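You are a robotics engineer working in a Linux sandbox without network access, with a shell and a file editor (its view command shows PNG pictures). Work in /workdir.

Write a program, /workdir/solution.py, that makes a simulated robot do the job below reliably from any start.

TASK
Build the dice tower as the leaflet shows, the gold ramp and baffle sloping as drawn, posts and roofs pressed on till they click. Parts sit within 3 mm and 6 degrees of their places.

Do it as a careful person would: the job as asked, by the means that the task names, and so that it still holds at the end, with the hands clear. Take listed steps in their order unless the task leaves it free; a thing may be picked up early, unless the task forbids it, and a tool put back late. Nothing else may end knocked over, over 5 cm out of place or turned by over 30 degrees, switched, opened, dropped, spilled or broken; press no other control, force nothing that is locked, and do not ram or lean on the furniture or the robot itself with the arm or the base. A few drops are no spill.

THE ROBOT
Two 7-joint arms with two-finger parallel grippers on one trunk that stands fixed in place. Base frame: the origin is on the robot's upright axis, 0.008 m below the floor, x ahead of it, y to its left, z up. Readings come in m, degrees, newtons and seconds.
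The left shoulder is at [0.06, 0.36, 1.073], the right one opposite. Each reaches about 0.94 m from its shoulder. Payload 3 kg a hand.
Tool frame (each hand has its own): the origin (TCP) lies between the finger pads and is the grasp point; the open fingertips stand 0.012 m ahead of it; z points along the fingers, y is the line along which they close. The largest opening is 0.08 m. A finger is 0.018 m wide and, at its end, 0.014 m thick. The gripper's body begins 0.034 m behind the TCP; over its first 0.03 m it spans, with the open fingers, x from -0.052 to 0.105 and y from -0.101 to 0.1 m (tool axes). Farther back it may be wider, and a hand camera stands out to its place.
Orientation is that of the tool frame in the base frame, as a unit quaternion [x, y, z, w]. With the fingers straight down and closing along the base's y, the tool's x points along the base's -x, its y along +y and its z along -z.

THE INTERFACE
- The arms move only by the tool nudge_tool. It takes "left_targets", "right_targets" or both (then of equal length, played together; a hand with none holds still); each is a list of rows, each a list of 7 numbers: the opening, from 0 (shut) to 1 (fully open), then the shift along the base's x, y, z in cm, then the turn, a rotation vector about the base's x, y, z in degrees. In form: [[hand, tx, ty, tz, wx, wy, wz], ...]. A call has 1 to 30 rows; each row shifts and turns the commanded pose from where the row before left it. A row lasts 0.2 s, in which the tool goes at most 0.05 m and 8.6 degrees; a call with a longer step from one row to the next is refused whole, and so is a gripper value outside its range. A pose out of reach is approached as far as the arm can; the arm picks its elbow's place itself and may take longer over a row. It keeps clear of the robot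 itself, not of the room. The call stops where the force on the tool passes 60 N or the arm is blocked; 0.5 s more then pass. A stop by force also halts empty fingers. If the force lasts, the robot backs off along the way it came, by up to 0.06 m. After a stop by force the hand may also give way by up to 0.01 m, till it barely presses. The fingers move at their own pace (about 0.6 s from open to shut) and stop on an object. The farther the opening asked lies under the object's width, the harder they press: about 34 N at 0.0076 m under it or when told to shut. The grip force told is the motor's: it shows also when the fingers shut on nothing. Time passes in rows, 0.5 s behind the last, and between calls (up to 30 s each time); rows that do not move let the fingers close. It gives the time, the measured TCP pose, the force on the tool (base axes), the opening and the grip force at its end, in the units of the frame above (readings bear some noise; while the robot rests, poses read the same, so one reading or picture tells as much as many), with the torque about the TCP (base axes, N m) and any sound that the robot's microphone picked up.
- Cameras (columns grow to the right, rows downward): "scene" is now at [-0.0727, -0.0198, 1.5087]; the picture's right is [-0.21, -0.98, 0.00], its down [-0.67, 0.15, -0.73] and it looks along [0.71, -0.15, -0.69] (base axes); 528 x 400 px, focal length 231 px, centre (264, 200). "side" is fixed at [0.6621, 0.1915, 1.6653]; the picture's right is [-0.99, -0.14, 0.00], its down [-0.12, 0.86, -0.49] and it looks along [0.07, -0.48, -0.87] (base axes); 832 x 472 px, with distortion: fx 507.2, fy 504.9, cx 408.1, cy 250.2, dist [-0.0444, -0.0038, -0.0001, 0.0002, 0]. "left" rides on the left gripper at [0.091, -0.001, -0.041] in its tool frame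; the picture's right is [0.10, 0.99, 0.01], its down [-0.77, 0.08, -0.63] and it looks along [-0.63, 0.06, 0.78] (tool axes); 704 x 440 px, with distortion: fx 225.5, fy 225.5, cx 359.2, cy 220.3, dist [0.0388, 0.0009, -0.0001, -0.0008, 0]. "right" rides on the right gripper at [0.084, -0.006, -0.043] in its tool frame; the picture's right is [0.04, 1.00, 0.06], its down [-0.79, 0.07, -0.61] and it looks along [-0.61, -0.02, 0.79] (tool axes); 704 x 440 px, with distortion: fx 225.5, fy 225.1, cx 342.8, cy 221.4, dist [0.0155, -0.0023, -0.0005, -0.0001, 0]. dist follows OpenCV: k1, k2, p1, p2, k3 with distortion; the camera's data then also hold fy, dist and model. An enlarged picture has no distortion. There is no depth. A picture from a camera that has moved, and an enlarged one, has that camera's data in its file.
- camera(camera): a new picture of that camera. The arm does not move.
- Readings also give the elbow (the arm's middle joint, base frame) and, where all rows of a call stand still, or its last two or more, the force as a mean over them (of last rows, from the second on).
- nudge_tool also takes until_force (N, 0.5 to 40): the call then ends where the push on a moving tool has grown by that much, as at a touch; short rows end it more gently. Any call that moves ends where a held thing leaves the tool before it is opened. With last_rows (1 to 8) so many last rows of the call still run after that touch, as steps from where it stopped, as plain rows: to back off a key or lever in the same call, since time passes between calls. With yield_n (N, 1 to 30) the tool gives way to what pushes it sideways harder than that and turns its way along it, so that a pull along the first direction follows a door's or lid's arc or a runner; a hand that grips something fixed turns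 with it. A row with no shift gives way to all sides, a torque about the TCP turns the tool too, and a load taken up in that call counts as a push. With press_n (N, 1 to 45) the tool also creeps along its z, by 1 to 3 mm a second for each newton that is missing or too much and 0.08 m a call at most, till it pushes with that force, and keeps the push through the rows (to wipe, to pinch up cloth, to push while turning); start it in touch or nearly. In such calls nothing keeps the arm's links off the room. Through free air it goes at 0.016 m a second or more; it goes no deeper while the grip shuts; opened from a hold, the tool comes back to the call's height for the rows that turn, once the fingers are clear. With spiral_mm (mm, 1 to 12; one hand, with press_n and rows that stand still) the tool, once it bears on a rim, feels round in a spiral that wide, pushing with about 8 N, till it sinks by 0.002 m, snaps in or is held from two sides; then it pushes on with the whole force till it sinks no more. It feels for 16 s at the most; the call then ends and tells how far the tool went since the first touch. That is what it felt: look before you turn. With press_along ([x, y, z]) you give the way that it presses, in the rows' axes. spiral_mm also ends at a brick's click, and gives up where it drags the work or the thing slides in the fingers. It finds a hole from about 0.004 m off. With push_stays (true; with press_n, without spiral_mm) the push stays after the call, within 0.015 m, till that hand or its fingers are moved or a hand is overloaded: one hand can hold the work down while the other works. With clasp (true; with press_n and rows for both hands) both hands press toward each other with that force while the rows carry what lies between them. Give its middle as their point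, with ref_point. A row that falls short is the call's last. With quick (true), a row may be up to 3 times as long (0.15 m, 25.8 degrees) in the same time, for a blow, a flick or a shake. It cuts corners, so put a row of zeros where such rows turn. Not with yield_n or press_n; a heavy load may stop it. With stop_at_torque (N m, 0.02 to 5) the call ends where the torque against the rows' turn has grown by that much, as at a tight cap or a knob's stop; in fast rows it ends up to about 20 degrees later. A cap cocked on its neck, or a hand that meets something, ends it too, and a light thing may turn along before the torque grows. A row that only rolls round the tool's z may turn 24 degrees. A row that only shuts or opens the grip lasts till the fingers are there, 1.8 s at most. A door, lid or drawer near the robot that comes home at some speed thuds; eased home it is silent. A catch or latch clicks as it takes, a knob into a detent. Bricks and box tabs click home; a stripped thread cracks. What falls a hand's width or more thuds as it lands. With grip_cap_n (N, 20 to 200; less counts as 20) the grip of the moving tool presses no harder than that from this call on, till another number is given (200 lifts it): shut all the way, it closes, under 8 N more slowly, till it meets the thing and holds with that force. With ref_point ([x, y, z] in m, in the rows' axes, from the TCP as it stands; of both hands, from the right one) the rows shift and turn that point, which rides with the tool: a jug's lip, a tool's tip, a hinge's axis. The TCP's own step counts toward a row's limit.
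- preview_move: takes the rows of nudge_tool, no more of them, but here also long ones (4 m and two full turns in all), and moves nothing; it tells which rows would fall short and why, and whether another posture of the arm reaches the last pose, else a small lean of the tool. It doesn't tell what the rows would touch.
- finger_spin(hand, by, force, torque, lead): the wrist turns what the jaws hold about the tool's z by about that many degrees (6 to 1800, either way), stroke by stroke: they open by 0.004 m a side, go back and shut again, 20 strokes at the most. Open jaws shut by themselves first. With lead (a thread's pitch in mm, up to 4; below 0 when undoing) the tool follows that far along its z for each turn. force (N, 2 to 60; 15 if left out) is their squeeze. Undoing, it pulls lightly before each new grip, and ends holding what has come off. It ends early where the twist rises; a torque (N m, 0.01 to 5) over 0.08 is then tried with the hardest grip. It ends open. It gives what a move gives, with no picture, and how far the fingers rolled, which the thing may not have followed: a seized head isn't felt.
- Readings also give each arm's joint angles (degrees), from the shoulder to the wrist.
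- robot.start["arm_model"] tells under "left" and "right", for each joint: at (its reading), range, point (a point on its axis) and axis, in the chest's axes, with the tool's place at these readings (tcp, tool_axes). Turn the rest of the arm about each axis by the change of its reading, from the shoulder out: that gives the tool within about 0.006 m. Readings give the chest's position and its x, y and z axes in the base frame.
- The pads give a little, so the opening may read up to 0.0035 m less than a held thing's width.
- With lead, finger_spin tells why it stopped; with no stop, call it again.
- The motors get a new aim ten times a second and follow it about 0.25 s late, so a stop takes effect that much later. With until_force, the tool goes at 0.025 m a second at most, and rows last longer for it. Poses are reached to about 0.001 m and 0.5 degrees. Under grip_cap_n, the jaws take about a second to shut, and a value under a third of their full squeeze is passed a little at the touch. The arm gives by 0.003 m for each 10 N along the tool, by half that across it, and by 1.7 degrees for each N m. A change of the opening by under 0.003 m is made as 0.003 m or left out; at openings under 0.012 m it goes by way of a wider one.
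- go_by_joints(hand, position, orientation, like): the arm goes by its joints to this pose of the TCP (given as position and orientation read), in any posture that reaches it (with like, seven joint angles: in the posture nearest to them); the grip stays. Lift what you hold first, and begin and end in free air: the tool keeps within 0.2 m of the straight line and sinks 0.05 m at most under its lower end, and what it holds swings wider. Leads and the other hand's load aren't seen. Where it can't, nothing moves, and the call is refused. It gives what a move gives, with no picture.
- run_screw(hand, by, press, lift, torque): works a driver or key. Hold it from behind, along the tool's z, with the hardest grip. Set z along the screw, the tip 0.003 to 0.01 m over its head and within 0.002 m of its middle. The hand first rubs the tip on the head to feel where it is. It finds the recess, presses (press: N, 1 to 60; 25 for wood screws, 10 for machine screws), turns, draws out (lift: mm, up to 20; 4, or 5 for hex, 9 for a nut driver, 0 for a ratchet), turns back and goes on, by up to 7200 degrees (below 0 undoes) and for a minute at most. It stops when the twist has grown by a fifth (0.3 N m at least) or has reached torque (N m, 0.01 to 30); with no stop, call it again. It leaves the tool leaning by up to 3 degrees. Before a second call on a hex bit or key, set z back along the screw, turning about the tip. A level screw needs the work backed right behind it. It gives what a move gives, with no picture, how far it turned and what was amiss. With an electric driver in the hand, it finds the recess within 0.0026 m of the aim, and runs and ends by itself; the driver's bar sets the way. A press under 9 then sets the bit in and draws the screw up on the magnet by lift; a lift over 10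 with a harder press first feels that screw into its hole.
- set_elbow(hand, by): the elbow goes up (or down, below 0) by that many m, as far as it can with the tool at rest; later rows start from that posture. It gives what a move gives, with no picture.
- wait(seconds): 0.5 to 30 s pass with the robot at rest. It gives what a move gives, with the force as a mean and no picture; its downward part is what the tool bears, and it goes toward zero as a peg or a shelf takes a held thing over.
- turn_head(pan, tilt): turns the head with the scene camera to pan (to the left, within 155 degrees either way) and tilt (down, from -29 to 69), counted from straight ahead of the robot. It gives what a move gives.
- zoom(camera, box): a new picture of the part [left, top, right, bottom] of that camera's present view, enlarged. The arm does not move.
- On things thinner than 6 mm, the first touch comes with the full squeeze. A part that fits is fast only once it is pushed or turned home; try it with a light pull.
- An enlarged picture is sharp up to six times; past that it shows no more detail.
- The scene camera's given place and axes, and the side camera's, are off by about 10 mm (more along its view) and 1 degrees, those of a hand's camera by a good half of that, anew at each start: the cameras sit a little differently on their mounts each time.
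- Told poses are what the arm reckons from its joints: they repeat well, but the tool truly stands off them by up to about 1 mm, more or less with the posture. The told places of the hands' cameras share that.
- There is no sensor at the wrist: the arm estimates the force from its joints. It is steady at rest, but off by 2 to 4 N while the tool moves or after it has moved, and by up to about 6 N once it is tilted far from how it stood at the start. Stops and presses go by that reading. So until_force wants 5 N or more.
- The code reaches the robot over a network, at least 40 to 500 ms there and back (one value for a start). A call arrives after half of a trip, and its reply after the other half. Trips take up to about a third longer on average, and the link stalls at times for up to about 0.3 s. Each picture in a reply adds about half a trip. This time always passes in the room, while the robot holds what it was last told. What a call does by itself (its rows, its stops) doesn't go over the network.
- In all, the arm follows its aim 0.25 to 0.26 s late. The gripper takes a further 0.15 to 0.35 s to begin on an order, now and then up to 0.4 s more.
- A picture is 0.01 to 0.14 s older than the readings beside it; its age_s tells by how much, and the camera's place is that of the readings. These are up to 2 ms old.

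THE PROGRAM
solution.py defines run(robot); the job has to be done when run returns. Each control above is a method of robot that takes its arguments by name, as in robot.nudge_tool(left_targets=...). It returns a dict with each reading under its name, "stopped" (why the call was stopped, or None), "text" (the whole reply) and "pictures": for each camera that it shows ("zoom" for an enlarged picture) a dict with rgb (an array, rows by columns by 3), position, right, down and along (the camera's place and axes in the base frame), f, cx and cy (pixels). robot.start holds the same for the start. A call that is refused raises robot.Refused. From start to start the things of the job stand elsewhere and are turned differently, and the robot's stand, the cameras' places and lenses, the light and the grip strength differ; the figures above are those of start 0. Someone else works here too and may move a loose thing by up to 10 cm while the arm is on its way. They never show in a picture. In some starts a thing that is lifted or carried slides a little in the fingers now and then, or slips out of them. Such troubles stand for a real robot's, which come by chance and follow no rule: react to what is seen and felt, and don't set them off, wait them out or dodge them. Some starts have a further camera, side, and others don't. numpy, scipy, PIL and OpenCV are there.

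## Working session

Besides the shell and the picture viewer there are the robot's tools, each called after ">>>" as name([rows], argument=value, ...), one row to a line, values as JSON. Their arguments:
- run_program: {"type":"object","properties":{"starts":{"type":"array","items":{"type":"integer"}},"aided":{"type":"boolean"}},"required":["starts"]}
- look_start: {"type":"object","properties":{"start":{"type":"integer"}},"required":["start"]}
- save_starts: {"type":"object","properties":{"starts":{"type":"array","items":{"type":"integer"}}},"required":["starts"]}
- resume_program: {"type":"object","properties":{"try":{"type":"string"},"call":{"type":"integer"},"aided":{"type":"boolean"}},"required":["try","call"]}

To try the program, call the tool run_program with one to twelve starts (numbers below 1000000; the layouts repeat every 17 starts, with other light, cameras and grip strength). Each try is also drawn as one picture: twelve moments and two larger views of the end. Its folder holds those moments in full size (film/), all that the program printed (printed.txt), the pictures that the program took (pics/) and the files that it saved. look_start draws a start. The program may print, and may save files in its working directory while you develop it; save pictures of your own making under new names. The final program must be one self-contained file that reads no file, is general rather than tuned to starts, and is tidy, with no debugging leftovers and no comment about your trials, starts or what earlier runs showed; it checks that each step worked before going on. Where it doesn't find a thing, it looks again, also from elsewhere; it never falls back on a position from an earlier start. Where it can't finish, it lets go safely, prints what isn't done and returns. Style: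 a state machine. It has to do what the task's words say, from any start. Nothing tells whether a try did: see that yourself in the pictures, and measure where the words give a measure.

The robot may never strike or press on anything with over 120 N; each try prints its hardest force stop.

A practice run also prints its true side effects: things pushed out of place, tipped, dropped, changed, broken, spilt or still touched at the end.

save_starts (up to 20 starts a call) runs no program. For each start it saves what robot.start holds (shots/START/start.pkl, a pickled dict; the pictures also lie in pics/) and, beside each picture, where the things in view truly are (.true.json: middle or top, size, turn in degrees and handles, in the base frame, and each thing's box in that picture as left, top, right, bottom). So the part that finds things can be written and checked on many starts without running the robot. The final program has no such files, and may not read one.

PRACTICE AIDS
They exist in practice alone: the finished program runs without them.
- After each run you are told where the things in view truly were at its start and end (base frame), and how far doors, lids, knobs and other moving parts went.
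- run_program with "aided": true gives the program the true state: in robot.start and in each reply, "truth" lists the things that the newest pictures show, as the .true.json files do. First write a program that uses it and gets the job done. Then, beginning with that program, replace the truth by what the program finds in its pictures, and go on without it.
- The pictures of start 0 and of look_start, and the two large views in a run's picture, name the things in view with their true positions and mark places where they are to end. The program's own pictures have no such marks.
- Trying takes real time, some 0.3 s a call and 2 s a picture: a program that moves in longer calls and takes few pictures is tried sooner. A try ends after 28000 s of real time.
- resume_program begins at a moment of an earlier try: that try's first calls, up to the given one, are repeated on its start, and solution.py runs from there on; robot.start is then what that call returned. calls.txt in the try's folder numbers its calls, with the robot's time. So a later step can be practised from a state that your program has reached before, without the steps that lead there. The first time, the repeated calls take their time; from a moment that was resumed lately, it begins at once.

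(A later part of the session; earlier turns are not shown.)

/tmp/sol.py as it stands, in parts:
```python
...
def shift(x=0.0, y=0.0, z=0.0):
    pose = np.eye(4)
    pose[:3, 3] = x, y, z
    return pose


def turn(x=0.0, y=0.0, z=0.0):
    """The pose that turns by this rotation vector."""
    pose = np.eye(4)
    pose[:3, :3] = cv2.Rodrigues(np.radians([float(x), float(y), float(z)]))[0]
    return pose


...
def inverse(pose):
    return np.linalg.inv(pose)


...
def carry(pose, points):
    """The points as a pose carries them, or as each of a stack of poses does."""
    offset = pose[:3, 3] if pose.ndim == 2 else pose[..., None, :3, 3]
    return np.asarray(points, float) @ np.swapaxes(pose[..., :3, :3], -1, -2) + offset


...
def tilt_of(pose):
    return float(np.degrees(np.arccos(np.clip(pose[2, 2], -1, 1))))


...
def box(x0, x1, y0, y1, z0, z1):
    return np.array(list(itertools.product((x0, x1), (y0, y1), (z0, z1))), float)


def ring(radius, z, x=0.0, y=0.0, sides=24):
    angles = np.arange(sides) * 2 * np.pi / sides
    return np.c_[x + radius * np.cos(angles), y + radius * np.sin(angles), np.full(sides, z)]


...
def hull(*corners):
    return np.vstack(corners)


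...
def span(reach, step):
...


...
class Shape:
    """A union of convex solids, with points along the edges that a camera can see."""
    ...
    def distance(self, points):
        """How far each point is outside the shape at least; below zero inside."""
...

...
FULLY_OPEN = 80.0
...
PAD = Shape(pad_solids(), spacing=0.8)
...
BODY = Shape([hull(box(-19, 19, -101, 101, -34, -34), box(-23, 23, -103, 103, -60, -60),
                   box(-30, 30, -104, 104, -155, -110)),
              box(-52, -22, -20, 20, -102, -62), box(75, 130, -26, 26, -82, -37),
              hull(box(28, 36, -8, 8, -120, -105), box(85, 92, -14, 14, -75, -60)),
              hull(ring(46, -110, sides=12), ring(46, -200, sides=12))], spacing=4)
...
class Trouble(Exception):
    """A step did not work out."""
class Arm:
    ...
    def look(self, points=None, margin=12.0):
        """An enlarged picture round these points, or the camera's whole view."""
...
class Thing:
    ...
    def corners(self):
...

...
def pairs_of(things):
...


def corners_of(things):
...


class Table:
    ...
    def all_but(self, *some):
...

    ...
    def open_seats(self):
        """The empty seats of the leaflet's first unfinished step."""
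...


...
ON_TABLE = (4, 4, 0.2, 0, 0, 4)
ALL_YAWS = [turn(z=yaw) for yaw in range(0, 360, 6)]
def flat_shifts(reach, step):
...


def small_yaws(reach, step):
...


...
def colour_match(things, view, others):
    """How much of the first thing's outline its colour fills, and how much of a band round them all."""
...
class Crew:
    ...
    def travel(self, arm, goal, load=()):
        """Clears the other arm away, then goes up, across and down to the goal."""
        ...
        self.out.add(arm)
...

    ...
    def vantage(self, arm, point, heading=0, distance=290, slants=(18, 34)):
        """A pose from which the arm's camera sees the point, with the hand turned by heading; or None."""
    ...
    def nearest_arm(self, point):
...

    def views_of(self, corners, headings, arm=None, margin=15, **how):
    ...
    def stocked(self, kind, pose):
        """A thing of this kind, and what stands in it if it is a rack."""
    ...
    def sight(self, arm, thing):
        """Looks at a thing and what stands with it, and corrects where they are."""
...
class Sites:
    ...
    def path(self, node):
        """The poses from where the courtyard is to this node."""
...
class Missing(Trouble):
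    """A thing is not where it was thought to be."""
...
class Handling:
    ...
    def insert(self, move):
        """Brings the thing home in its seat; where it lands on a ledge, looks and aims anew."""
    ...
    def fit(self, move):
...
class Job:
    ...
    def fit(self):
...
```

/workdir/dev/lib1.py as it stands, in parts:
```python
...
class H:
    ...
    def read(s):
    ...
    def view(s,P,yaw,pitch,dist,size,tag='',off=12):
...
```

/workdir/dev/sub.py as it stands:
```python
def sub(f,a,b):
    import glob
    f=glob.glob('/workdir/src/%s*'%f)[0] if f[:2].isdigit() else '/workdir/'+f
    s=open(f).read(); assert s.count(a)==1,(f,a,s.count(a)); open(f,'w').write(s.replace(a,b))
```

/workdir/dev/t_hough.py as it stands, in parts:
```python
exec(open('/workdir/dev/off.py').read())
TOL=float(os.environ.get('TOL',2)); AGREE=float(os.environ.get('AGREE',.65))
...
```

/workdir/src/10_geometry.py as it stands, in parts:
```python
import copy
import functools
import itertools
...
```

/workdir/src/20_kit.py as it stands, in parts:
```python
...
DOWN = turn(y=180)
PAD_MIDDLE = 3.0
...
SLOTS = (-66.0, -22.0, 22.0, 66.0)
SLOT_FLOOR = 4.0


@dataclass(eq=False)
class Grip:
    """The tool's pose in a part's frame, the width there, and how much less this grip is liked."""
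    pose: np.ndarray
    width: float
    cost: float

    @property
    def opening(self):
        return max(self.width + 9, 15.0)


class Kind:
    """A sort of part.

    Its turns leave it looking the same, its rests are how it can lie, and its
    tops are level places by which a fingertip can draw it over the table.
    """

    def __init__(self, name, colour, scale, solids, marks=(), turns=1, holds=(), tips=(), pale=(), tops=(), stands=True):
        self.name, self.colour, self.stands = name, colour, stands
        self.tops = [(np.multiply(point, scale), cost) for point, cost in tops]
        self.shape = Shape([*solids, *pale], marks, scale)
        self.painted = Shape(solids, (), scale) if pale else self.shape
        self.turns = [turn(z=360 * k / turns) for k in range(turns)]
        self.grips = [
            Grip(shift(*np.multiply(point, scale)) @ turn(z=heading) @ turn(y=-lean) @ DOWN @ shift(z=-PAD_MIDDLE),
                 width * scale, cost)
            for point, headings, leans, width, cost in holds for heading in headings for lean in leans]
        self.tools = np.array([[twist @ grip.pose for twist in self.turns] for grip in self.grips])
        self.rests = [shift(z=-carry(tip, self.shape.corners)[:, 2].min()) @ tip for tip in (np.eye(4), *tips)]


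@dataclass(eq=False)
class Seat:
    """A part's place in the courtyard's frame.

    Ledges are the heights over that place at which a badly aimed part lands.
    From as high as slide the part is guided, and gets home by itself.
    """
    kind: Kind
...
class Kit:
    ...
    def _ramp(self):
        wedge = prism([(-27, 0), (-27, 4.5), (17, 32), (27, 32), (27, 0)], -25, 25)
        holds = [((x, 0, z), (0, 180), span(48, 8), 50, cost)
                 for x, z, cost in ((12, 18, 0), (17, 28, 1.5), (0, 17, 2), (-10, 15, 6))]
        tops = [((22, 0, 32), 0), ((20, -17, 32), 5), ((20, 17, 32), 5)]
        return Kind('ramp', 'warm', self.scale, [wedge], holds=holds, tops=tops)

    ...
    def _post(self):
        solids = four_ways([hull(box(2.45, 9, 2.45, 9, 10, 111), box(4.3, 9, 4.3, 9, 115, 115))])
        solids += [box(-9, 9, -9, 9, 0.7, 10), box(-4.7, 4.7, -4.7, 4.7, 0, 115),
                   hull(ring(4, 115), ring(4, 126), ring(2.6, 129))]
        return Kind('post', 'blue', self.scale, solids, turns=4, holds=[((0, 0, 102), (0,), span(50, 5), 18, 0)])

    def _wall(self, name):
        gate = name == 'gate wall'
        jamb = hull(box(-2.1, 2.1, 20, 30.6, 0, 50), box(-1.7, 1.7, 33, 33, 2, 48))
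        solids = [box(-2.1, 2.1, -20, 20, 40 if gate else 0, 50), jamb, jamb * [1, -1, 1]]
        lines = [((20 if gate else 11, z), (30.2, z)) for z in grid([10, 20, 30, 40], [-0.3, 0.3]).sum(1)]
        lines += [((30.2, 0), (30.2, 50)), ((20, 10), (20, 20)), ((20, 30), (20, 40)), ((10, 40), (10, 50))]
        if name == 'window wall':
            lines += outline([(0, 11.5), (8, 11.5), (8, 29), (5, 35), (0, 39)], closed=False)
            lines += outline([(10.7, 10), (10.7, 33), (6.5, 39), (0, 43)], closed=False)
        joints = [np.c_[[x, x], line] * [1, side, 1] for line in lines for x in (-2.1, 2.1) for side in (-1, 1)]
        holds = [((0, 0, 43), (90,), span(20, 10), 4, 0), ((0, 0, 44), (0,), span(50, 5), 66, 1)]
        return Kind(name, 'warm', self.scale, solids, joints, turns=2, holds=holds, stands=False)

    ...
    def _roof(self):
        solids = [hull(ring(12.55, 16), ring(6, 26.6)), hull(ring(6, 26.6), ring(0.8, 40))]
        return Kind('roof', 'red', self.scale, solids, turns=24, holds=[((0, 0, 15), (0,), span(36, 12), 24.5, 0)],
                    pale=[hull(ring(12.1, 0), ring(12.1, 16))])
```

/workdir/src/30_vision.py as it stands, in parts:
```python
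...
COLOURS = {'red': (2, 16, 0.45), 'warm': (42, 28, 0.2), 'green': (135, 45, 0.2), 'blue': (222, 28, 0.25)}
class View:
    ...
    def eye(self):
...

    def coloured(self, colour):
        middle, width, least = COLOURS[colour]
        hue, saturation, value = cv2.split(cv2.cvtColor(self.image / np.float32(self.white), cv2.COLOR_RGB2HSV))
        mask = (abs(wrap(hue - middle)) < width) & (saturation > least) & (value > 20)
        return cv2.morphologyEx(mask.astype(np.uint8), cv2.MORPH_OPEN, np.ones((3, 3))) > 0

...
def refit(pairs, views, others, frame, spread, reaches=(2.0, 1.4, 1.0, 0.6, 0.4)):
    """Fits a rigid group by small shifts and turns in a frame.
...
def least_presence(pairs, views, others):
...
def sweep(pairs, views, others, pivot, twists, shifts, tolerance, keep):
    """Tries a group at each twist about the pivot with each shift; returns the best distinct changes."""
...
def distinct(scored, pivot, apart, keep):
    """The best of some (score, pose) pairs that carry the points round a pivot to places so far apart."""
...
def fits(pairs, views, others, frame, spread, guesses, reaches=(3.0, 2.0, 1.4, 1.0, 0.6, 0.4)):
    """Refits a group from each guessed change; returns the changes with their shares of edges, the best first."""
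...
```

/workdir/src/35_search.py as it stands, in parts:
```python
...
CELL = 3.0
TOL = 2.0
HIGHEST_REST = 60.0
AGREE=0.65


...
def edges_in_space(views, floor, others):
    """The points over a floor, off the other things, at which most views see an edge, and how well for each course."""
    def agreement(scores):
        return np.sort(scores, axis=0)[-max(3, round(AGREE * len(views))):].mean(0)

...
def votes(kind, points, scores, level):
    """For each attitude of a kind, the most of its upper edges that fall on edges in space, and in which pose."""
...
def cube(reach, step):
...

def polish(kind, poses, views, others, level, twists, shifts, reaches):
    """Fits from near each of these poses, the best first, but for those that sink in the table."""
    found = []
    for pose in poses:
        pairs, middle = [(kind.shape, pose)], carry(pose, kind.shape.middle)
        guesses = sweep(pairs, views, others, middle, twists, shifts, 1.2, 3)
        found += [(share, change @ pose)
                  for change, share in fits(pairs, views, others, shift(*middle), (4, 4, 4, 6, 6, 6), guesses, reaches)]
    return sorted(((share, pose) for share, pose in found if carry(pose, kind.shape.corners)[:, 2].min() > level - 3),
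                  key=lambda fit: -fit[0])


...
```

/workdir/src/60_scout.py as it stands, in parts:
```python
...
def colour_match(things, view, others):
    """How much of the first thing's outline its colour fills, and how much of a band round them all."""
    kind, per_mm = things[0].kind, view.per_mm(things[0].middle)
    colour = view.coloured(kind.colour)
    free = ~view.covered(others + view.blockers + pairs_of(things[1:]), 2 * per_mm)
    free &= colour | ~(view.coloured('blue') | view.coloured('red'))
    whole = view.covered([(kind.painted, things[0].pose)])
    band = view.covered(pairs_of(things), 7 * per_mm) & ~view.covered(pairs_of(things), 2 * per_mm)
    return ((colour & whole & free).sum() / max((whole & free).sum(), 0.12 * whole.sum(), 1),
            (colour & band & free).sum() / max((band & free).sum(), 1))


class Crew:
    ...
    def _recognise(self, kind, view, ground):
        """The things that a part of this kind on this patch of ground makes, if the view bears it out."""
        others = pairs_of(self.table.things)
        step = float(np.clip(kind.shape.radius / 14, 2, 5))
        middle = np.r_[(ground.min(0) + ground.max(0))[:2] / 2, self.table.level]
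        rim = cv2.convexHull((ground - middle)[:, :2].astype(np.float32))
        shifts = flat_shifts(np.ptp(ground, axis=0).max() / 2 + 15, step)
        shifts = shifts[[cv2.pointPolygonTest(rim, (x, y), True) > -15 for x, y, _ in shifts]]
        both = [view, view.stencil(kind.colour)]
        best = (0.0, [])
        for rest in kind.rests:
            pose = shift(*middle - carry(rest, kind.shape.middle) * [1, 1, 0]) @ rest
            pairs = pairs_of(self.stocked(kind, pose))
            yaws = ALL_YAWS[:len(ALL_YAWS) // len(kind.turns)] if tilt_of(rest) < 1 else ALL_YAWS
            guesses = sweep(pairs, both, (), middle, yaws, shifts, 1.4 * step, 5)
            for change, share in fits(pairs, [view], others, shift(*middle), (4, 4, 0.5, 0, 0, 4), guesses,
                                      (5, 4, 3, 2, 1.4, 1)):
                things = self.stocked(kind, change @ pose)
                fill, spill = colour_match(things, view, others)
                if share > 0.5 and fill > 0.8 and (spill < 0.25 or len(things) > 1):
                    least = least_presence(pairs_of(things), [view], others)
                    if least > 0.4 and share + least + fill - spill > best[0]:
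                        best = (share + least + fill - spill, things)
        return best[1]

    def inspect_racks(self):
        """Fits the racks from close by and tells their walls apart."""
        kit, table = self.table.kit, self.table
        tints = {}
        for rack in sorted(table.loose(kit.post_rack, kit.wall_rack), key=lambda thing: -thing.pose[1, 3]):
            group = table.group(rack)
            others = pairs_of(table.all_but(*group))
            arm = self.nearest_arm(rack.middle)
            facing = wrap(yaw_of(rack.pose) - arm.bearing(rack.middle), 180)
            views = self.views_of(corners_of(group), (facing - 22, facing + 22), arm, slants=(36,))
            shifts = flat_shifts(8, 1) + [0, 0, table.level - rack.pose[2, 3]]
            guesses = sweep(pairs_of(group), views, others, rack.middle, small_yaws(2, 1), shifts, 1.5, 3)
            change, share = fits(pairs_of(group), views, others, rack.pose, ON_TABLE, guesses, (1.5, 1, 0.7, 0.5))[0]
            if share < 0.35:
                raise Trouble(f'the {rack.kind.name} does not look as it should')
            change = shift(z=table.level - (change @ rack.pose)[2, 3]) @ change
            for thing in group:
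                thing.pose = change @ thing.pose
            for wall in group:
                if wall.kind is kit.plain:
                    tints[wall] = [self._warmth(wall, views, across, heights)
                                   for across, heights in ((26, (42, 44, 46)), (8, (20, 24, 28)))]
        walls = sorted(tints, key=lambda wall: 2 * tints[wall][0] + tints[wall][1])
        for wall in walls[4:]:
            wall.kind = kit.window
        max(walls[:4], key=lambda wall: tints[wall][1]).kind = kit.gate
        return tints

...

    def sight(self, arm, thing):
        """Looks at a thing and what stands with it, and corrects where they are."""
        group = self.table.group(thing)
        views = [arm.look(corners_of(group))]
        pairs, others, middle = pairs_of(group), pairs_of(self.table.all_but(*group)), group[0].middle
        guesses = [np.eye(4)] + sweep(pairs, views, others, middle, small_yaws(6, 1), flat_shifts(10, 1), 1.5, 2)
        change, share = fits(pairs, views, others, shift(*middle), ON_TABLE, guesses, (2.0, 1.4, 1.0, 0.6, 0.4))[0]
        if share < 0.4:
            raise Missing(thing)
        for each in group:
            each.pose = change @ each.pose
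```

```bash
cd /workdir && python3 - <<'E'
import sys; sys.path.insert(0,'/workdir/dev')
from sub import sub
def between(f,a,b,new):
    import glob
    f=glob.glob('/workdir/src/%s*'%f)[0]; s=open(f).read(); i=s.index(a); j=s.index(b,i) if b else len(s)
    open(f,'w').write(s[:i]+new+s[j:])
open('dev/sub.py','a').write('''def between(f,a,b,new):
    import glob
    f=glob.glob('/workdir/src/%s*'%f)[0] if f[:2].isdigit() else '/workdir/'+f
    s=open(f).read(); i=s.index(a); j=s.index(b,i) if b else len(s)
    open(f,'w').write(s[:i]+new+s[j:])
''')
# ---- kit
between('20','@dataclass(eq=False)\nclass Grip:','@dataclass(eq=False)\nclass Seat:','''@dataclass(eq=False)
class Grip:
    """The tool's pose in a part's frame, the width there, and how much less this grip is liked.

    In a shallow grip the fingertips stand on what the part lies on.
    """
    pose: np.ndarray
    width: float
    cost: float
    shallow: bool = False

    @property
    def opening(self):
        return max(self.width + 9, 15.0)


class Kind:
    """A sort of part.

    Its turns leave it looking the same. It is gripped by its holds, and when
    it has fallen by its rescues too. Its rests are how it can be let go on the
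    table, and by its tops a fingertip can draw it along while it stands.
    """

    def __init__(self, name, colour, scale, solids, marks=(), turns=1, holds=(), rescues=(), tips=((0, 0),), pale=(),
                 tops=()):
        self.name, self.colour, self.scale = name, colour, scale
        self.tops = [(np.multiply(point, scale), cost) for point, cost in tops]
        self.shape = Shape([*solids, *pale], marks, scale)
        self.painted = Shape(solids, (), scale) if pale else self.shape
        self.turns = [turn(z=360 * k / turns) for k in range(turns)]
        self.grips = [grip for hold in holds for grip in self._grips(*hold)]
        self.usual = len(self.grips)
        self.grips += [grip for hold in rescues for grip in self._grips(*hold)
                       if BODY.distance(carry(inverse(grip.pose), self.shape.points[::5])).min() > 4]
        self.tools = np.array([[twist @ grip.pose for twist in self.turns] for grip in self.grips])
        self.rests = [self.lying(turn(*tip)) for tip in tips]
        self.stands = tilt_of(self.rests[0]) < 1

    def _grips(self, point, headings, leans, width, cost, shallow=False):
        for heading, lean in itertools.product(headings, leans):
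            pose = shift(*np.multiply(point, self.scale)) @ turn(z=heading) @ turn(y=-lean) @ DOWN @ shift(z=-PAD_MIDDLE)
            if shallow:
                side = np.sign(lean)
                beyond = (side * carry(pose, PAD.corners)[:, 0]).max() - (side * self.shape.corners[:, 0]).max()
                pose = shift(-side * (beyond + 0.5)) @ pose
            yield Grip(pose, width * self.scale, cost, shallow)

    def lying(self, attitude):
        """The pose in this attitude with the middle over the origin and the lowest corner at its height."""
        x, y, _ = carry(attitude, self.shape.middle)
        return shift(-x, -y, -carry(attitude, self.shape.corners)[:, 2].min()) @ attitude


''')
sub('20',"""        return Kind('ramp', 'warm', self.scale, [wedge], holds=holds, tops=tops)""","""        rescues = [((x, y, z), (heading, heading + 180), span(175, 7), width, cost) for x, y, z, heading, width, cost in (
            (12, 0, 16, 0, 50, 1), (0, 0, 10, 0, 50, 2), (0, -12, 4, 90, 54, 5), (0, 12, 4, 90, 54, 5))]
        return Kind('ramp', 'warm', self.scale, [wedge], holds=holds, rescues=rescues, tops=tops,
                    tips=((0, 0), (0, 25), (0, -25), (25, 0), (-25, 0), (0, 90)))""")
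sub('20',"""        return Kind('post', 'blue', self.scale, solids, turns=4, holds=[((0, 0, 102), (0,), span(50, 5), 18, 0)])""","""        rescues = [((0, 0, z), (0,), SIDELONG, 18, 1, True) for z in (102, 80, 55, 20)]
        return Kind('post', 'blue', self.scale, solids, turns=4, holds=[((0, 0, 102), (0,), span(50, 5), 18, 0)],
                    rescues=rescues, tips=((0, 0), (0, 90)))""")
sub('20',"""        return Kind(name, 'warm', self.scale, solids, joints, turns=2, holds=holds, stands=False)""","""        rescues = [((0, 0, z), (0,), leans, 66, cost, shallow) for z in (44, 32, 20, 8)
                   for leans, cost, shallow in ((span(170, 10), 2, False), (SIDELONG, 4, True))]
        return Kind(name, None, self.scale, solids, joints, turns=2, holds=holds, rescues=rescues, tips=((0, 90),))""")
sub('20',"""                    pale=[hull(ring(12.1, 0), ring(12.1, 16))])""","""                    rescues=[((0, 0, 13), (0,), span(175, 5), 24.5, 2)], tips=((0, 0), (0, 15), (0, 30), (0, 117)),
                    pale=[hull(ring(12.1, 0), ring(12.1, 16))])""")
sub('20',"SLOT_FLOOR = 4.0\n","SLOT_FLOOR = 4.0\nSIDELONG = [lean for lean in span(145, 5) if abs(lean) > 30]\n")
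# ---- search
s=open('src/35_search.py').read()
s=s.replace("TOL = 2.0\n","").replace("AGREE=0.65\n","").replace("AGREE * len","0.65 * len").replace("TOL)","2)")
s=s[:s.index('def polish')]+'''def polish(kind, poses, views, others, twists, shifts, reaches):
    """Yields the shares of edges and the poses of fits from near each of these poses."""
    for pose in poses:
        pairs, middle = [(kind.shape, pose)], carry(pose, kind.shape.middle)
        guesses = sweep(pairs, views, others, middle, twists, shifts, 1.2, 3)
        for change, share in fits(pairs, views, others, shift(*middle), (4, 4, 4, 6, 6, 6), guesses, reaches):
            yield share, change @ pose


def has_room(shape, pose, others, level):
    """Whether a shape can be in this pose without sinking into the table or into another."""
    core = carry(pose, (shape.points[::4] + shape.middle) / 2)
    return (carry(pose, shape.corners)[:, 2].min() > level - 3
            and all((other.distance(carry(inverse(at), core)) < 0.3).mean() < 0.25 for other, at in others))
'''
open('src/35_search.py','w').write(s)
# ---- scout
between('60',"        best = (0.0, [])\n        for rest in kind.rests:","    def inspect_racks","""        pose = shift(*middle) @ kind.rests[0]
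        pairs = pairs_of(self.stocked(kind, pose))
        guesses = sweep(pairs, both, (), middle, ALL_YAWS[:len(ALL_YAWS) // len(kind.turns)], shifts, 1.4 * step, 5)
        best = (0.0, [])
        for change, share in fits(pairs, [view], others, shift(*middle), (4, 4, 0.5, 0, 0, 4), guesses,
                                  (5, 4, 3, 2, 1.4, 1)):
            things = self.stocked(kind, change @ pose)
            fill, spill = colour_match(things, view, others)
            if share > 0.5 and fill > 0.8 and (spill < 0.25 or len(things) > 1):
                least = least_presence(pairs_of(things), [view], others)
                if least > 0.4 and share + least + fill - spill > best[0]:
                    best = (share + least + fill - spill, things)
        return best[1]

""")
between('60',"    def sight(self, arm, thing):",None,'''    def sight(self, arm, thing, reach=10, twist=6):
        """Looks at a thing and what stands with it, and corrects where they are by up to about so much."""
        group = self.table.group(thing)
        views = [arm.look(corners_of(group), reach + 2)]
        pairs, others, middle = pairs_of(group), pairs_of(self.table.all_but(*group)), group[0].middle
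        step = np.sqrt(reach / 10)
        guesses = sweep(pairs, views, others, middle, small_yaws(twist, step), flat_shifts(reach, step), 1.5 * step, 3)
        change, share = refit(pairs, views, others, shift(*middle), ON_TABLE)
        farther, better = fits(pairs, views, others, shift(*middle), ON_TABLE, guesses, (2 * step, 2, 1.4, 1, 0.6, 0.4))[0]
        if better > share + 0.05:
            change, share = farther, better - 0.1
        if share < 0.42:
            raise Missing(thing)
        for each in group:
            each.pose = change @ each.pose

    def views_round(self, corners, margin, slants):
        arm = self.nearest_arm(corners.mean(0))
        arm.opening = FULLY_OPEN
        return self.views_of(corners, np.array([100, 45, -15, -75, -135, -190]) * arm.outward, arm, margin, slants=slants)

    def regain(self, base):
        """Finds the courtyard or a rack again, with all that stands on it."""
        arm = self.nearest_arm(base.middle)
        for heading in (0, -90, 90):
            pose = self.vantage(arm, base.middle, heading, distance=380)
            if pose is not None and self.travel(arm, pose):
                with contextlib.suppress(Missing):
                    self.sight(arm, base, 120, 45)
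                    return self.sight(arm, base)
        raise Trouble(f'the {base.kind.name} is not found again')

    def seek(self, thing):
        """Finds a part again, however it lies: where it was last, else in the fields round there."""
        table, kind = self.table, thing.kind
        others = pairs_of(table.all_but(thing))
        seats = [table.courtyard.pose @ seat.pose for seat in table.open_seats() if seat.kind is kind]
        for offset in [np.zeros(3), *ring(170, 0, sides=6)]:
            middle = np.r_[thing.middle[:2], table.level] + offset
            views = self.views_round(middle + box(-100, 100, -100, 100, 0, 40), 0, (22, 34))
            if len(views) < 3:
                continue
            voted = list(votes(kind, *edges_in_space(views, middle + flat_shifts(130, CELL / 2), others), table.level))
            poses = distinct(voted, kind.shape.middle, 9, 8) + seats
            poses += distinct([vote for vote in voted if tilt_of(vote[1]) < 25], kind.shape.middle, 9, 3)
            found = self._likeliest(thing, poses, views, [np.eye(4)], cube(12, 1.5), (3, 2, 1.4, 1, 0.7))
            if found and self._confirm(thing, distinct(found, kind.shape.middle, 4, 4), views):
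                return
        raise Trouble(f'the {kind.name} is not found again')

    def _likeliest(self, thing, poses, views, *search):
        """Plausible fits from near these poses with their merits, the best first."""
        kind, others = thing.kind, pairs_of(self.table.all_but(thing))
        found = []
        for share, pose in polish(kind, poses, views, others, *search):
            if share > 0.45 and has_room(kind.shape, pose, others, self.table.level):
                fills = [colour_match([Thing(kind, pose)], view, others)[0] for view in views[::2] if kind.colour]
                found.append((share - tilt_of(pose) / 2500 - max(0.8 - np.mean(fills or 1), 0), pose))
        return sorted((fit for fit in found if fit[0] > 0.42), key=lambda fit: -fit[0])

    def _confirm(self, thing, poses, views):
        """Settles the thing's pose from close by. Returns whether it is there."""
        shape, fine = thing.kind.shape, ([turn(*twist) for twist in cube(6, 3)], cube(3, 1), (1.4, 1, 0.7, 0.5))
        poses = distinct(self._likeliest(thing, poses, views, *fine), shape.middle, 3, 3)
        views = poses and self.views_round(carry(poses[0], shape.corners), 18, (38, 28))
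        if not views:
            return False
        poses.append(poses[0] @ shift(*shape.middle) @ turn(y=180) @ shift(*-shape.middle))
        merit, pose = next(iter(self._likeliest(thing, poses, views, *fine)), (0, None))
        if merit > 0.5:
            thing.pose, thing.rack = pose, None
        return merit > 0.5
''')
sub('10',"import copy\n","import contextlib\nimport copy\n")
sub('60',"    free &= colour | ~(view.coloured('blue') | view.coloured('red'))","    free &= colour | ~(view.coloured('blue') | view.coloured('red'))")
sub('30',"""    def coloured(self, colour):
        middle, width, least = COLOURS[colour]
        hue, saturation, value = cv2.split(cv2.cvtColor(self.image / np.float32(self.white), cv2.COLOR_RGB2HSV))
""","""    def coloured(self, colour):
        middle, width, least = COLOURS[colour]
        hue, saturation, value = cv2.split(cv2.cvtColor(self.image / np.float32(self.white), cv2.COLOR_RGB2HSV))
""")
E
grep -n "rests\|\.stands\|aside(" src/*.py
```

```text
src/20_kit.py:34:    it has fallen by its rescues too. Its rests are how it can be let go on the
src/20_kit.py:50:        self.rests = [self.lying(turn(*tip)) for tip in tips]
src/20_kit.py:51:        self.stands = tilt_of(self.rests[0]) < 1
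src/60_scout.py:266:        pose = shift(*middle) @ kind.rests[0]
src/70_planner.py:58:        by_relay = RELAY + min(taking.min(), 25) + leaving.min() if kind.stands else np.inf
src/70_planner.py:119:    def aside(self, thing, seat, keep_free=()):
src/70_planner.py:127:            pose = shift(*spot) @ turn(z=yaw) @ kind.rests[0]
src/70_planner.py:194:        gone = [other for other in self.table.all_but(thing, *self.table.tower) if other.kind.grips and other.kind.stands]
src/70_planner.py:270:                limit = RELAY if thing.kind.stands else BLOCKED
src/90_job.py:41:            self.move = planner.aside(self.in_the_way.pop(), None, lane)
src/90_job.py:55:            self.move = planner.aside(blockers[0], None) if blockers else planner.aside(thing, move.seat)
```

```bash
cd /workdir && wc -l src/*.py dev/*.py && cat src/10_geometry.py src/20_kit.py
```

```text
   199 src/10_geometry.py
   184 src/20_kit.py
   265 src/30_vision.py
    89 src/35_search.py
   176 src/40_arm.py
   113 src/50_table.py
   422 src/60_scout.py
   285 src/70_planner.py
   209 src/80_handling.py
    81 src/90_job.py
    28 dev/ba.py
    42 dev/exp10.py
    29 dev/exp_reach.py
    18 dev/fix_tables.py
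   106 dev/hooks.py
    59 dev/lib0.py
    46 dev/lib1.py
    17 dev/lib2.py
    14 dev/m2.py
    39 dev/m3.py
    13 dev/m4.py
    25 dev/m5.py
    50 dev/m6.py
    35 dev/m_court.py
    17 dev/maps.py
    64 dev/meas.py
    14 dev/miss.py
    64 dev/off.py
    32 dev/run_drop.py
    24 dev/run_job.py
     7 dev/run_survey.py
    12 dev/s1.py
     3 dev/show.py
    13 dev/stat.py
     9 dev/sub.py
    17 dev/t_hand.py
    19 dev/t_hough.py
    13 dev/t_site.py
    39 dev/tools.py
     8 dev/tr.py
  2899 total
import contextlib
import copy
import functools
import itertools
from dataclasses import dataclass

import cv2
import numpy as np
from scipy import ndimage
from scipy.spatial import ConvexHull
from scipy.spatial.transform import Rotation

# Lengths are in millimetres and angles in degrees. A pose is a 4 x 4 matrix.


# ---------------------------------------------------------------- geometry

def shift(x=0.0, y=0.0, z=0.0):
    pose = np.eye(4)
    pose[:3, 3] = x, y, z
    return pose


def turn(x=0.0, y=0.0, z=0.0):
    """The pose that turns by this rotation vector."""
    pose = np.eye(4)
    pose[:3, :3] = cv2.Rodrigues(np.radians([float(x), float(y), float(z)]))[0]
    return pose


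def moved(values):
    """The pose of three shifts and a rotation vector."""
    return shift(*values[:3]) @ turn(*values[3:6])


def swell(centre, factor):
    return shift(*centre) @ np.diag([factor, factor, factor, 1]) @ shift(*-centre)


def inverse(pose):
    return np.linalg.inv(pose)


def frame_of(origin, x, y):
    pose = np.zeros(np.shape(origin)[:-1] + (4, 4))
    pose[..., :3, :] = np.stack([x, y, np.cross(x, y), origin], -1)
    pose[..., 3, 3] = 1
    return pose


def carry(pose, points):
    """The points as a pose carries them, or as each of a stack of poses does."""
    offset = pose[:3, 3] if pose.ndim == 2 else pose[..., None, :3, 3]
    return np.asarray(points, float) @ np.swapaxes(pose[..., :3, :3], -1, -2) + offset


def place_of(pose):
    return pose[:3, 3].copy()


def yaw_of(pose):
    return float(np.degrees(np.arctan2(pose[1, 0], pose[0, 0])))


def tilt_of(pose):
    return float(np.degrees(np.arccos(np.clip(pose[2, 2], -1, 1))))


def turn_between(a, b):
    """The rotation vector, in base axes, that takes pose a to pose b."""
    return Rotation.from_matrix(b[:3, :3] @ a[:3, :3].T).as_rotvec(degrees=True)


def length(vectors):
    return np.linalg.norm(vectors, axis=-1)


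def dot(a, b):
    return (a * b).sum(-1)


def unit(vectors):
    return vectors / np.maximum(length(vectors), 1e-12)[..., None]


def wrap(angle, period=360.0):
    return (angle + period / 2) % period - period / 2


def box(x0, x1, y0, y1, z0, z1):
    return np.array(list(itertools.product((x0, x1), (y0, y1), (z0, z1))), float)


def ring(radius, z, x=0.0, y=0.0, sides=24):
    angles = np.arange(sides) * 2 * np.pi / sides
    return np.c_[x + radius * np.cos(angles), y + radius * np.sin(angles), np.full(sides, z)]


def prism(profile, y0, y1):
    return np.array([(x, y, z) for x, z in profile for y in (y0, y1)], float)


def hull(*corners):
    return np.vstack(corners)


def four_ways(solids):
    return [carry(turn(z=90 * k), solid) for k in range(4) for solid in solids]


def outline(corners, closed=True):
    corners = np.asarray(corners, float)
    return list(zip(corners, np.roll(corners, -1, axis=0)))[:None if closed else -1]


def rectangle(x0, x1, y0, y1):
    return np.array([(x0, y0, 0), (x1, y0, 0), (x1, y1, 0), (x0, y1, 0)], float)


def span(reach, step):
    return np.arange(-(reach // step), reach // step + 1) * float(step)


def grid(*axes):
    return np.stack(np.meshgrid(*axes, indexing='ij'), -1).reshape(-1, len(axes)).astype(float)


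def surface(solids, spacing):
    """Points all over the faces of convex solids."""
    points = []
    for solid in solids:
        for a, b, c in solid[ConvexHull(solid).simplices]:
            steps = np.linspace(0, 1, 2 + int(2 * max(length(b - a), length(c - a)) / spacing))
            shares = grid(steps, steps)
            points.append(a + shares[shares.sum(1) < 1.001] @ [b - a, c - a])
    points = np.vstack(points)
    return np.vstack([points[np.unique(np.round(points / spacing), axis=0, return_index=True)[1]], *solids])


class Shape:
    """A union of convex solids, with points along the edges that a camera can see."""

    def __init__(self, solids, marks=(), scale=1.0, spacing=1.5):
        self.solids = [np.asarray(solid, float) * scale for solid in solids]
        self.corners = np.vstack(self.solids)
        self.middle = (self.corners.min(0) + self.corners.max(0)) / 2
        self.radius = length(self.corners - self.middle).max()
        meshes = [ConvexHull(solid) for solid in self.solids]
        self.planes = [np.unique(mesh.equations.round(6), axis=0) for mesh in meshes]
        rows = []
        for mesh in meshes:
            for face, neighbours in enumerate(mesh.neighbors):
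                for corner, other in enumerate(neighbours):
                    one, two = mesh.equations[face, :3], mesh.equations[other, :3]
                    if other > face and one @ two < 0.9999:
                        a, b = mesh.points[np.delete(mesh.simplices[face], corner)]
                        rows += self._along(a, b, one, two, spacing)
        rows = np.array(rows)
        filled = self._filled_around(rows[:, 0], rows[:, 1], rows[:, 2])
        smooth = (rows[:, 2] * rows[:, 3]).sum(1) > 0.94
        real = np.where(smooth, filled < 0.56, (abs(filled - 0.5) > 0.04) & (filled < 0.9))
        rows, smooth, filled = rows[real], smooth[real], filled[real]
        drawn = [row for a, b in marks
                 for row in self._along(a * scale, b * scale, np.zeros(3), np.zeros(3), spacing)]
        rows = np.concatenate([rows, np.reshape(drawn, (-1, 4, 3))])
        self.points, self.tangents, self.face_a, self.face_b = rows.transpose(1, 0, 2)
        self.smooth = np.r_[smooth, np.zeros(len(drawn), bool)]
        self.hollow = np.r_[filled > 0.56, np.zeros(len(drawn), bool)]
        self.drawn = np.arange(len(rows)) >= len(smooth)

    @staticmethod
    def _along(a, b, face_a, face_b, spacing):
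        count = max(1, int(round(length(b - a) / spacing)))
        return [(a + (b - a) * (k + 0.5) / count, unit(b - a), face_a, face_b) for k in range(count)]

    def _filled_around(self, points, tangents, normals):
        """The share of a small circle round each edge point that lies in the shape."""
        angles = (np.arange(36) + 0.5)[:, None, None] * np.pi / 18
        circle = points + 0.1 * (np.cos(angles) * normals + np.sin(angles) * np.cross(tangents, normals))
        return (self.distance(circle.reshape(-1, 3)) < 0).reshape(36, -1).mean(0)

    def distance(self, points):
        """How far each point is outside the shape at least; below zero inside."""
        return np.min([(points @ planes[:, :3].T + planes[:, 3]).max(1) for planes in self.planes], axis=0)

    def hides(self, points, eye, grow):
        """Which points the shape, grown by so much, hides from the eye."""
        hidden = np.zeros(len(points), bool)
        rays = unit(points - eye)
        reach = length(points - eye)
        near = np.flatnonzero(length(np.cross(rays, self.middle - eye)) < self.radius + 2 * abs(grow))
        for planes in self.planes if len(near) else ():
            rate = rays[near] @ planes[:, :3].T
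            rate[abs(rate) < 1e-9] = 1e-9
            meet = (grow - planes[:, 3] - planes[:, :3] @ eye) / rate
            enter = np.where(rate < 0, meet, 0).max(1)
            leave = np.where(rate > 0, meet, np.inf).min(1)
            hidden[near] |= (enter < leave) & (enter < reach[near] - 0.2)
        return hidden


# ----------------------------------------------------------------- the kit

DOWN = turn(y=180)
PAD_MIDDLE = 3.0
PLINTH = 16.0
CORNER = 38.0
SLOTS = (-66.0, -22.0, 22.0, 66.0)
SLOT_FLOOR = 4.0
SIDELONG = [lean for lean in span(145, 5) if abs(lean) > 30]


@dataclass(eq=False)
class Grip:
    """The tool's pose in a part's frame, the width there, and how much less this grip is liked.

    In a shallow grip the fingertips stand on what the part lies on.
    """
    pose: np.ndarray
    width: float
    cost: float
    shallow: bool = False

    @property
    def opening(self):
        return max(self.width + 9, 15.0)


class Kind:
    """A sort of part.

    Its turns leave it looking the same. It is gripped by its holds, and when
    it has fallen by its rescues too. Its rests are how it can be let go on the
    table, and by its tops a fingertip can draw it along while it stands.
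    """

    def __init__(self, name, colour, scale, solids, marks=(), turns=1, holds=(), rescues=(), tips=((0, 0),), pale=(),
                 tops=()):
        self.name, self.colour, self.scale = name, colour, scale
        self.tops = [(np.multiply(point, scale), cost) for point, cost in tops]
        self.shape = Shape([*solids, *pale], marks, scale)
        self.painted = Shape(solids, (), scale) if pale else self.shape
        self.turns = [turn(z=360 * k / turns) for k in range(turns)]
        self.grips = [grip for hold in holds for grip in self._grips(*hold)]
        self.usual = len(self.grips)
        self.grips += [grip for hold in rescues for grip in self._grips(*hold)
                       if BODY.distance(carry(inverse(grip.pose), self.shape.points[::5])).min() > 4]
        self.tools = np.array([[twist @ grip.pose for twist in self.turns] for grip in self.grips])
        self.rests = [self.lying(turn(*tip)) for tip in tips]
        self.stands = tilt_of(self.rests[0]) < 1

    def _grips(self, point, headings, leans, width, cost, shallow=False):
        for heading, lean in itertools.product(headings, leans):
            pose = shift(*np.multiply(point, self.scale)) @ turn(z=heading) @ turn(y=-lean) @ DOWN @ shift(z=-PAD_MIDDLE)
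            if shallow:
                side = np.sign(lean)
                beyond = (side * carry(pose, PAD.corners)[:, 0]).max() - (side * self.shape.corners[:, 0]).max()
                pose = shift(-side * (beyond + 0.5)) @ pose
            yield Grip(pose, width * self.scale, cost, shallow)

    def lying(self, attitude):
        """The pose in this attitude with the middle over the origin and the lowest corner at its height."""
        x, y, _ = carry(attitude, self.shape.middle)
        return shift(-x, -y, -carry(attitude, self.shape.corners)[:, 2].min()) @ attitude


@dataclass(eq=False)
class Seat:
    """A part's place in the courtyard's frame.

    Ledges are the heights over that place at which a badly aimed part lands.
    From as high as slide the part is guided, and gets home by itself.
    """
    kind: Kind
    pose: np.ndarray
    ledges: tuple
    slide: float
    clicks: bool


class Kit:
    """The parts at the size that this kit has, and the leaflet's steps."""

    def __init__(self, scale):
        self.scale = scale
        self.courtyard = self._courtyard()
        self.ramp, self.baffle = self._ramp(), self._baffle()
        self.post, self.crown, self.roof = self._post(), self._crown(), self._roof()
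        self.gate, self.plain, self.window = map(self._wall, ('gate wall', 'plain wall', 'window wall'))
        self.post_rack = Kind('post rack', 'warm', scale, [box(-93, 93, -18, 18, 0, 15)], turns=2)
        self.wall_rack = Kind('wall rack', 'warm', scale, [box(-88, 88, -42, 42, 0, 15)], turns=2)
        self.leaflet = self._leaflet()
        sides = range(4)
        self.steps = [
            self._seats(self.ramp, (0, 0, -3), [0], [3]),
            self._seats(self.post, (CORNER, CORNER, -10), sides, [10], clicks=True),
            self._seats(self.gate, (-CORNER, 0, 0), [0], [119, 105], slide=90),
            self._seats(self.plain, (-CORNER, 0, 0), [1, 2, 3], [119, 105], slide=90),
            self._seats(self.baffle, (0, 0, 50), [0], [69, 55], slide=8),
            self._seats(self.window, (-CORNER, 0, 54), sides, [65, 51], slide=36),
            self._seats(self.crown, (0, 0, 105), [0], [14]),
            self._seats(self.roof, (CORNER, CORNER, 110), sides, [9], clicks=True)]

    def _seats(self, kind, place, sides, ledges, slide=0, clicks=False):
        return [Seat(kind, turn(z=90 * side) @ shift(*np.multiply(place, self.scale)),
                     tuple(np.multiply(ledges, self.scale)), slide * self.scale, clicks) for side in sides]

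    def _courtyard(self):
        """Its origin is the tower's middle on the plinth, with the lawn toward -x."""
        solids = [box(-56, 56, -56, 56, -14, 0), box(-146, -56, -56, 56, -14, -10), box(-146, -140, -56, 56, -14, 10)]
        solids += [box(-146, -140, y, y + 12, 10, 14) for y in range(-56, 45, 20)]
        for y in (-56, 50):
            solids.append(box(-146, -58, y, y + 6, -14, 10))
            solids += [box(x, x + 12, y, y + 6, 10, 14) for x in range(-130, -69, 20)]
        hollows = [rectangle(-27.5, 27.5, -25.5, 25.5)] + four_ways([rectangle(28.7, 47.3, 28.7, 47.3)])
        holds = [((x, y, 4), (0, 180), (-15, 0, 15), 6, cost) for x, cost in ((-72, 0), (-114, 2)) for y in (-53, 53)]
        holds.append(((-143, 0, 4), (90, 270), (-15, 0, 15), 6, 4))
        return Kind('courtyard', 'green', self.scale, solids, sum(map(outline, hollows), []), holds=holds)

    @staticmethod
    def _leaflet():
        """A tent card with its foot at the origin, cut in slices so that a height map follows its slope."""
        slope = carry(turn(y=30), [0, 0, 1])[::2]
        steps = np.linspace(0, 296, 21)
        solids = [prism([low * slope, high * slope, (high * slope[0], 0), (low * slope[0], 0)], -205, 205)
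                  for low, high in zip(steps, steps[1:])]
        lines = [((0, -196, z), (0, 196, z)) for z in (9.5, 94, 180, 265)]
        lines += [((0, y, 94), (0, y, 265)) for y in span(196, 98)]
        return Kind('leaflet', 'blue', 1.0, solids, carry(turn(y=30), lines))

    def _ramp(self):
        wedge = prism([(-27, 0), (-27, 4.5), (17, 32), (27, 32), (27, 0)], -25, 25)
        holds = [((x, 0, z), (0, 180), span(48, 8), 50, cost)
                 for x, z, cost in ((12, 18, 0), (17, 28, 1.5), (0, 17, 2), (-10, 15, 6))]
        tops = [((22, 0, 32), 0), ((20, -17, 32), 5), ((20, 17, 32), 5)]
        rescues = [((x, y, z), (heading, heading + 180), span(175, 7), width, cost) for x, y, z, heading, width, cost in (
            (12, 0, 16, 0, 50, 1), (0, 0, 10, 0, 50, 2), (0, -12, 4, 90, 54, 5), (0, 12, 4, 90, 54, 5))]
        return Kind('ramp', 'warm', self.scale, [wedge], holds=holds, rescues=rescues, tops=tops,
                    tips=((0, 0), (0, 25), (0, -25), (25, 0), (-25, 0), (0, 90)))

    def _baffle(self):
        solids = [box(-43, -24, -28.2, 28.2, 0, 4), box(24, 43, -28.2, 28.2, 0, 4),
                  box(-24, 24, 24, 43, 0, 4), box(-24, 24, -43, -24, 0, 4),
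                  prism([(-27, 0), (-27, 30), (-20, 30), (-1, 5), (-1, 0)], -24, 24)]
        holds = [((-13, 0, z), (0, 180), span(40, 5), 48, cost) for z, cost in ((17, 0), (23, 1))]
        return Kind('baffle', 'warm', self.scale, solids, holds=holds, tops=[((34, 0, 4), 0), ((-23.5, 0, 30), 2)])

    def _post(self):
        solids = four_ways([hull(box(2.45, 9, 2.45, 9, 10, 111), box(4.3, 9, 4.3, 9, 115, 115))])
        solids += [box(-9, 9, -9, 9, 0.7, 10), box(-4.7, 4.7, -4.7, 4.7, 0, 115),
                   hull(ring(4, 115), ring(4, 126), ring(2.6, 129))]
        rescues = [((0, 0, z), (0,), SIDELONG, 18, 1, True) for z in (102, 80, 55, 20)]
        return Kind('post', 'blue', self.scale, solids, turns=4, holds=[((0, 0, 102), (0,), span(50, 5), 18, 0)],
                    rescues=rescues, tips=((0, 0), (0, 90)))

    def _wall(self, name):
        gate = name == 'gate wall'
        jamb = hull(box(-2.1, 2.1, 20, 30.6, 0, 50), box(-1.7, 1.7, 33, 33, 2, 48))
        solids = [box(-2.1, 2.1, -20, 20, 40 if gate else 0, 50), jamb, jamb * [1, -1, 1]]
        lines = [((20 if gate else 11, z), (30.2, z)) for z in grid([10, 20, 30, 40], [-0.3, 0.3]).sum(1)]
        lines += [((30.2, 0), (30.2, 50)), ((20, 10), (20, 20)), ((20, 30), (20, 40)), ((10, 40), (10, 50))]
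        if name == 'window wall':
            lines += outline([(0, 11.5), (8, 11.5), (8, 29), (5, 35), (0, 39)], closed=False)
            lines += outline([(10.7, 10), (10.7, 33), (6.5, 39), (0, 43)], closed=False)
        joints = [np.c_[[x, x], line] * [1, side, 1] for line in lines for x in (-2.1, 2.1) for side in (-1, 1)]
        holds = [((0, 0, 43), (90,), span(20, 10), 4, 0), ((0, 0, 44), (0,), span(50, 5), 66, 1)]
        rescues = [((0, 0, z), (0,), leans, 66, cost, shallow) for z in (44, 32, 20, 8)
                   for leans, cost, shallow in ((span(170, 10), 2, False), (SIDELONG, 4, True))]
        return Kind(name, None, self.scale, solids, joints, turns=2, holds=holds, rescues=rescues, tips=((0, 90),))

    def _crown(self):
        side = [box(27, 52, -52, 52, 0, 5), box(46, 52, -22, 22, 5, 14)]
        side += [box(46, 52, y, y + 10, 14, 19) for y in (-22, -5, 12)]
        holes = sum(map(outline, four_ways([ring(4.7, 5, CORNER, CORNER)])), [])
        return Kind('crown', 'blue', self.scale, four_ways(side), holes, turns=4,
                    holds=[((49, 0, 17), (90, 270), span(20, 10), 6, 0)],
                    tops=[(point, 0) for point in four_ways([(33, 0, 5)])])

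    def _roof(self):
        solids = [hull(ring(12.55, 16), ring(6, 26.6)), hull(ring(6, 26.6), ring(0.8, 40))]
        return Kind('roof', 'red', self.scale, solids, turns=24, holds=[((0, 0, 15), (0,), span(36, 12), 24.5, 0)],
                    rescues=[((0, 0, 13), (0,), span(175, 5), 24.5, 2)], tips=((0, 0), (0, 15), (0, 30), (0, 117)),
                    pale=[hull(ring(12.1, 0), ring(12.1, 16))])
```

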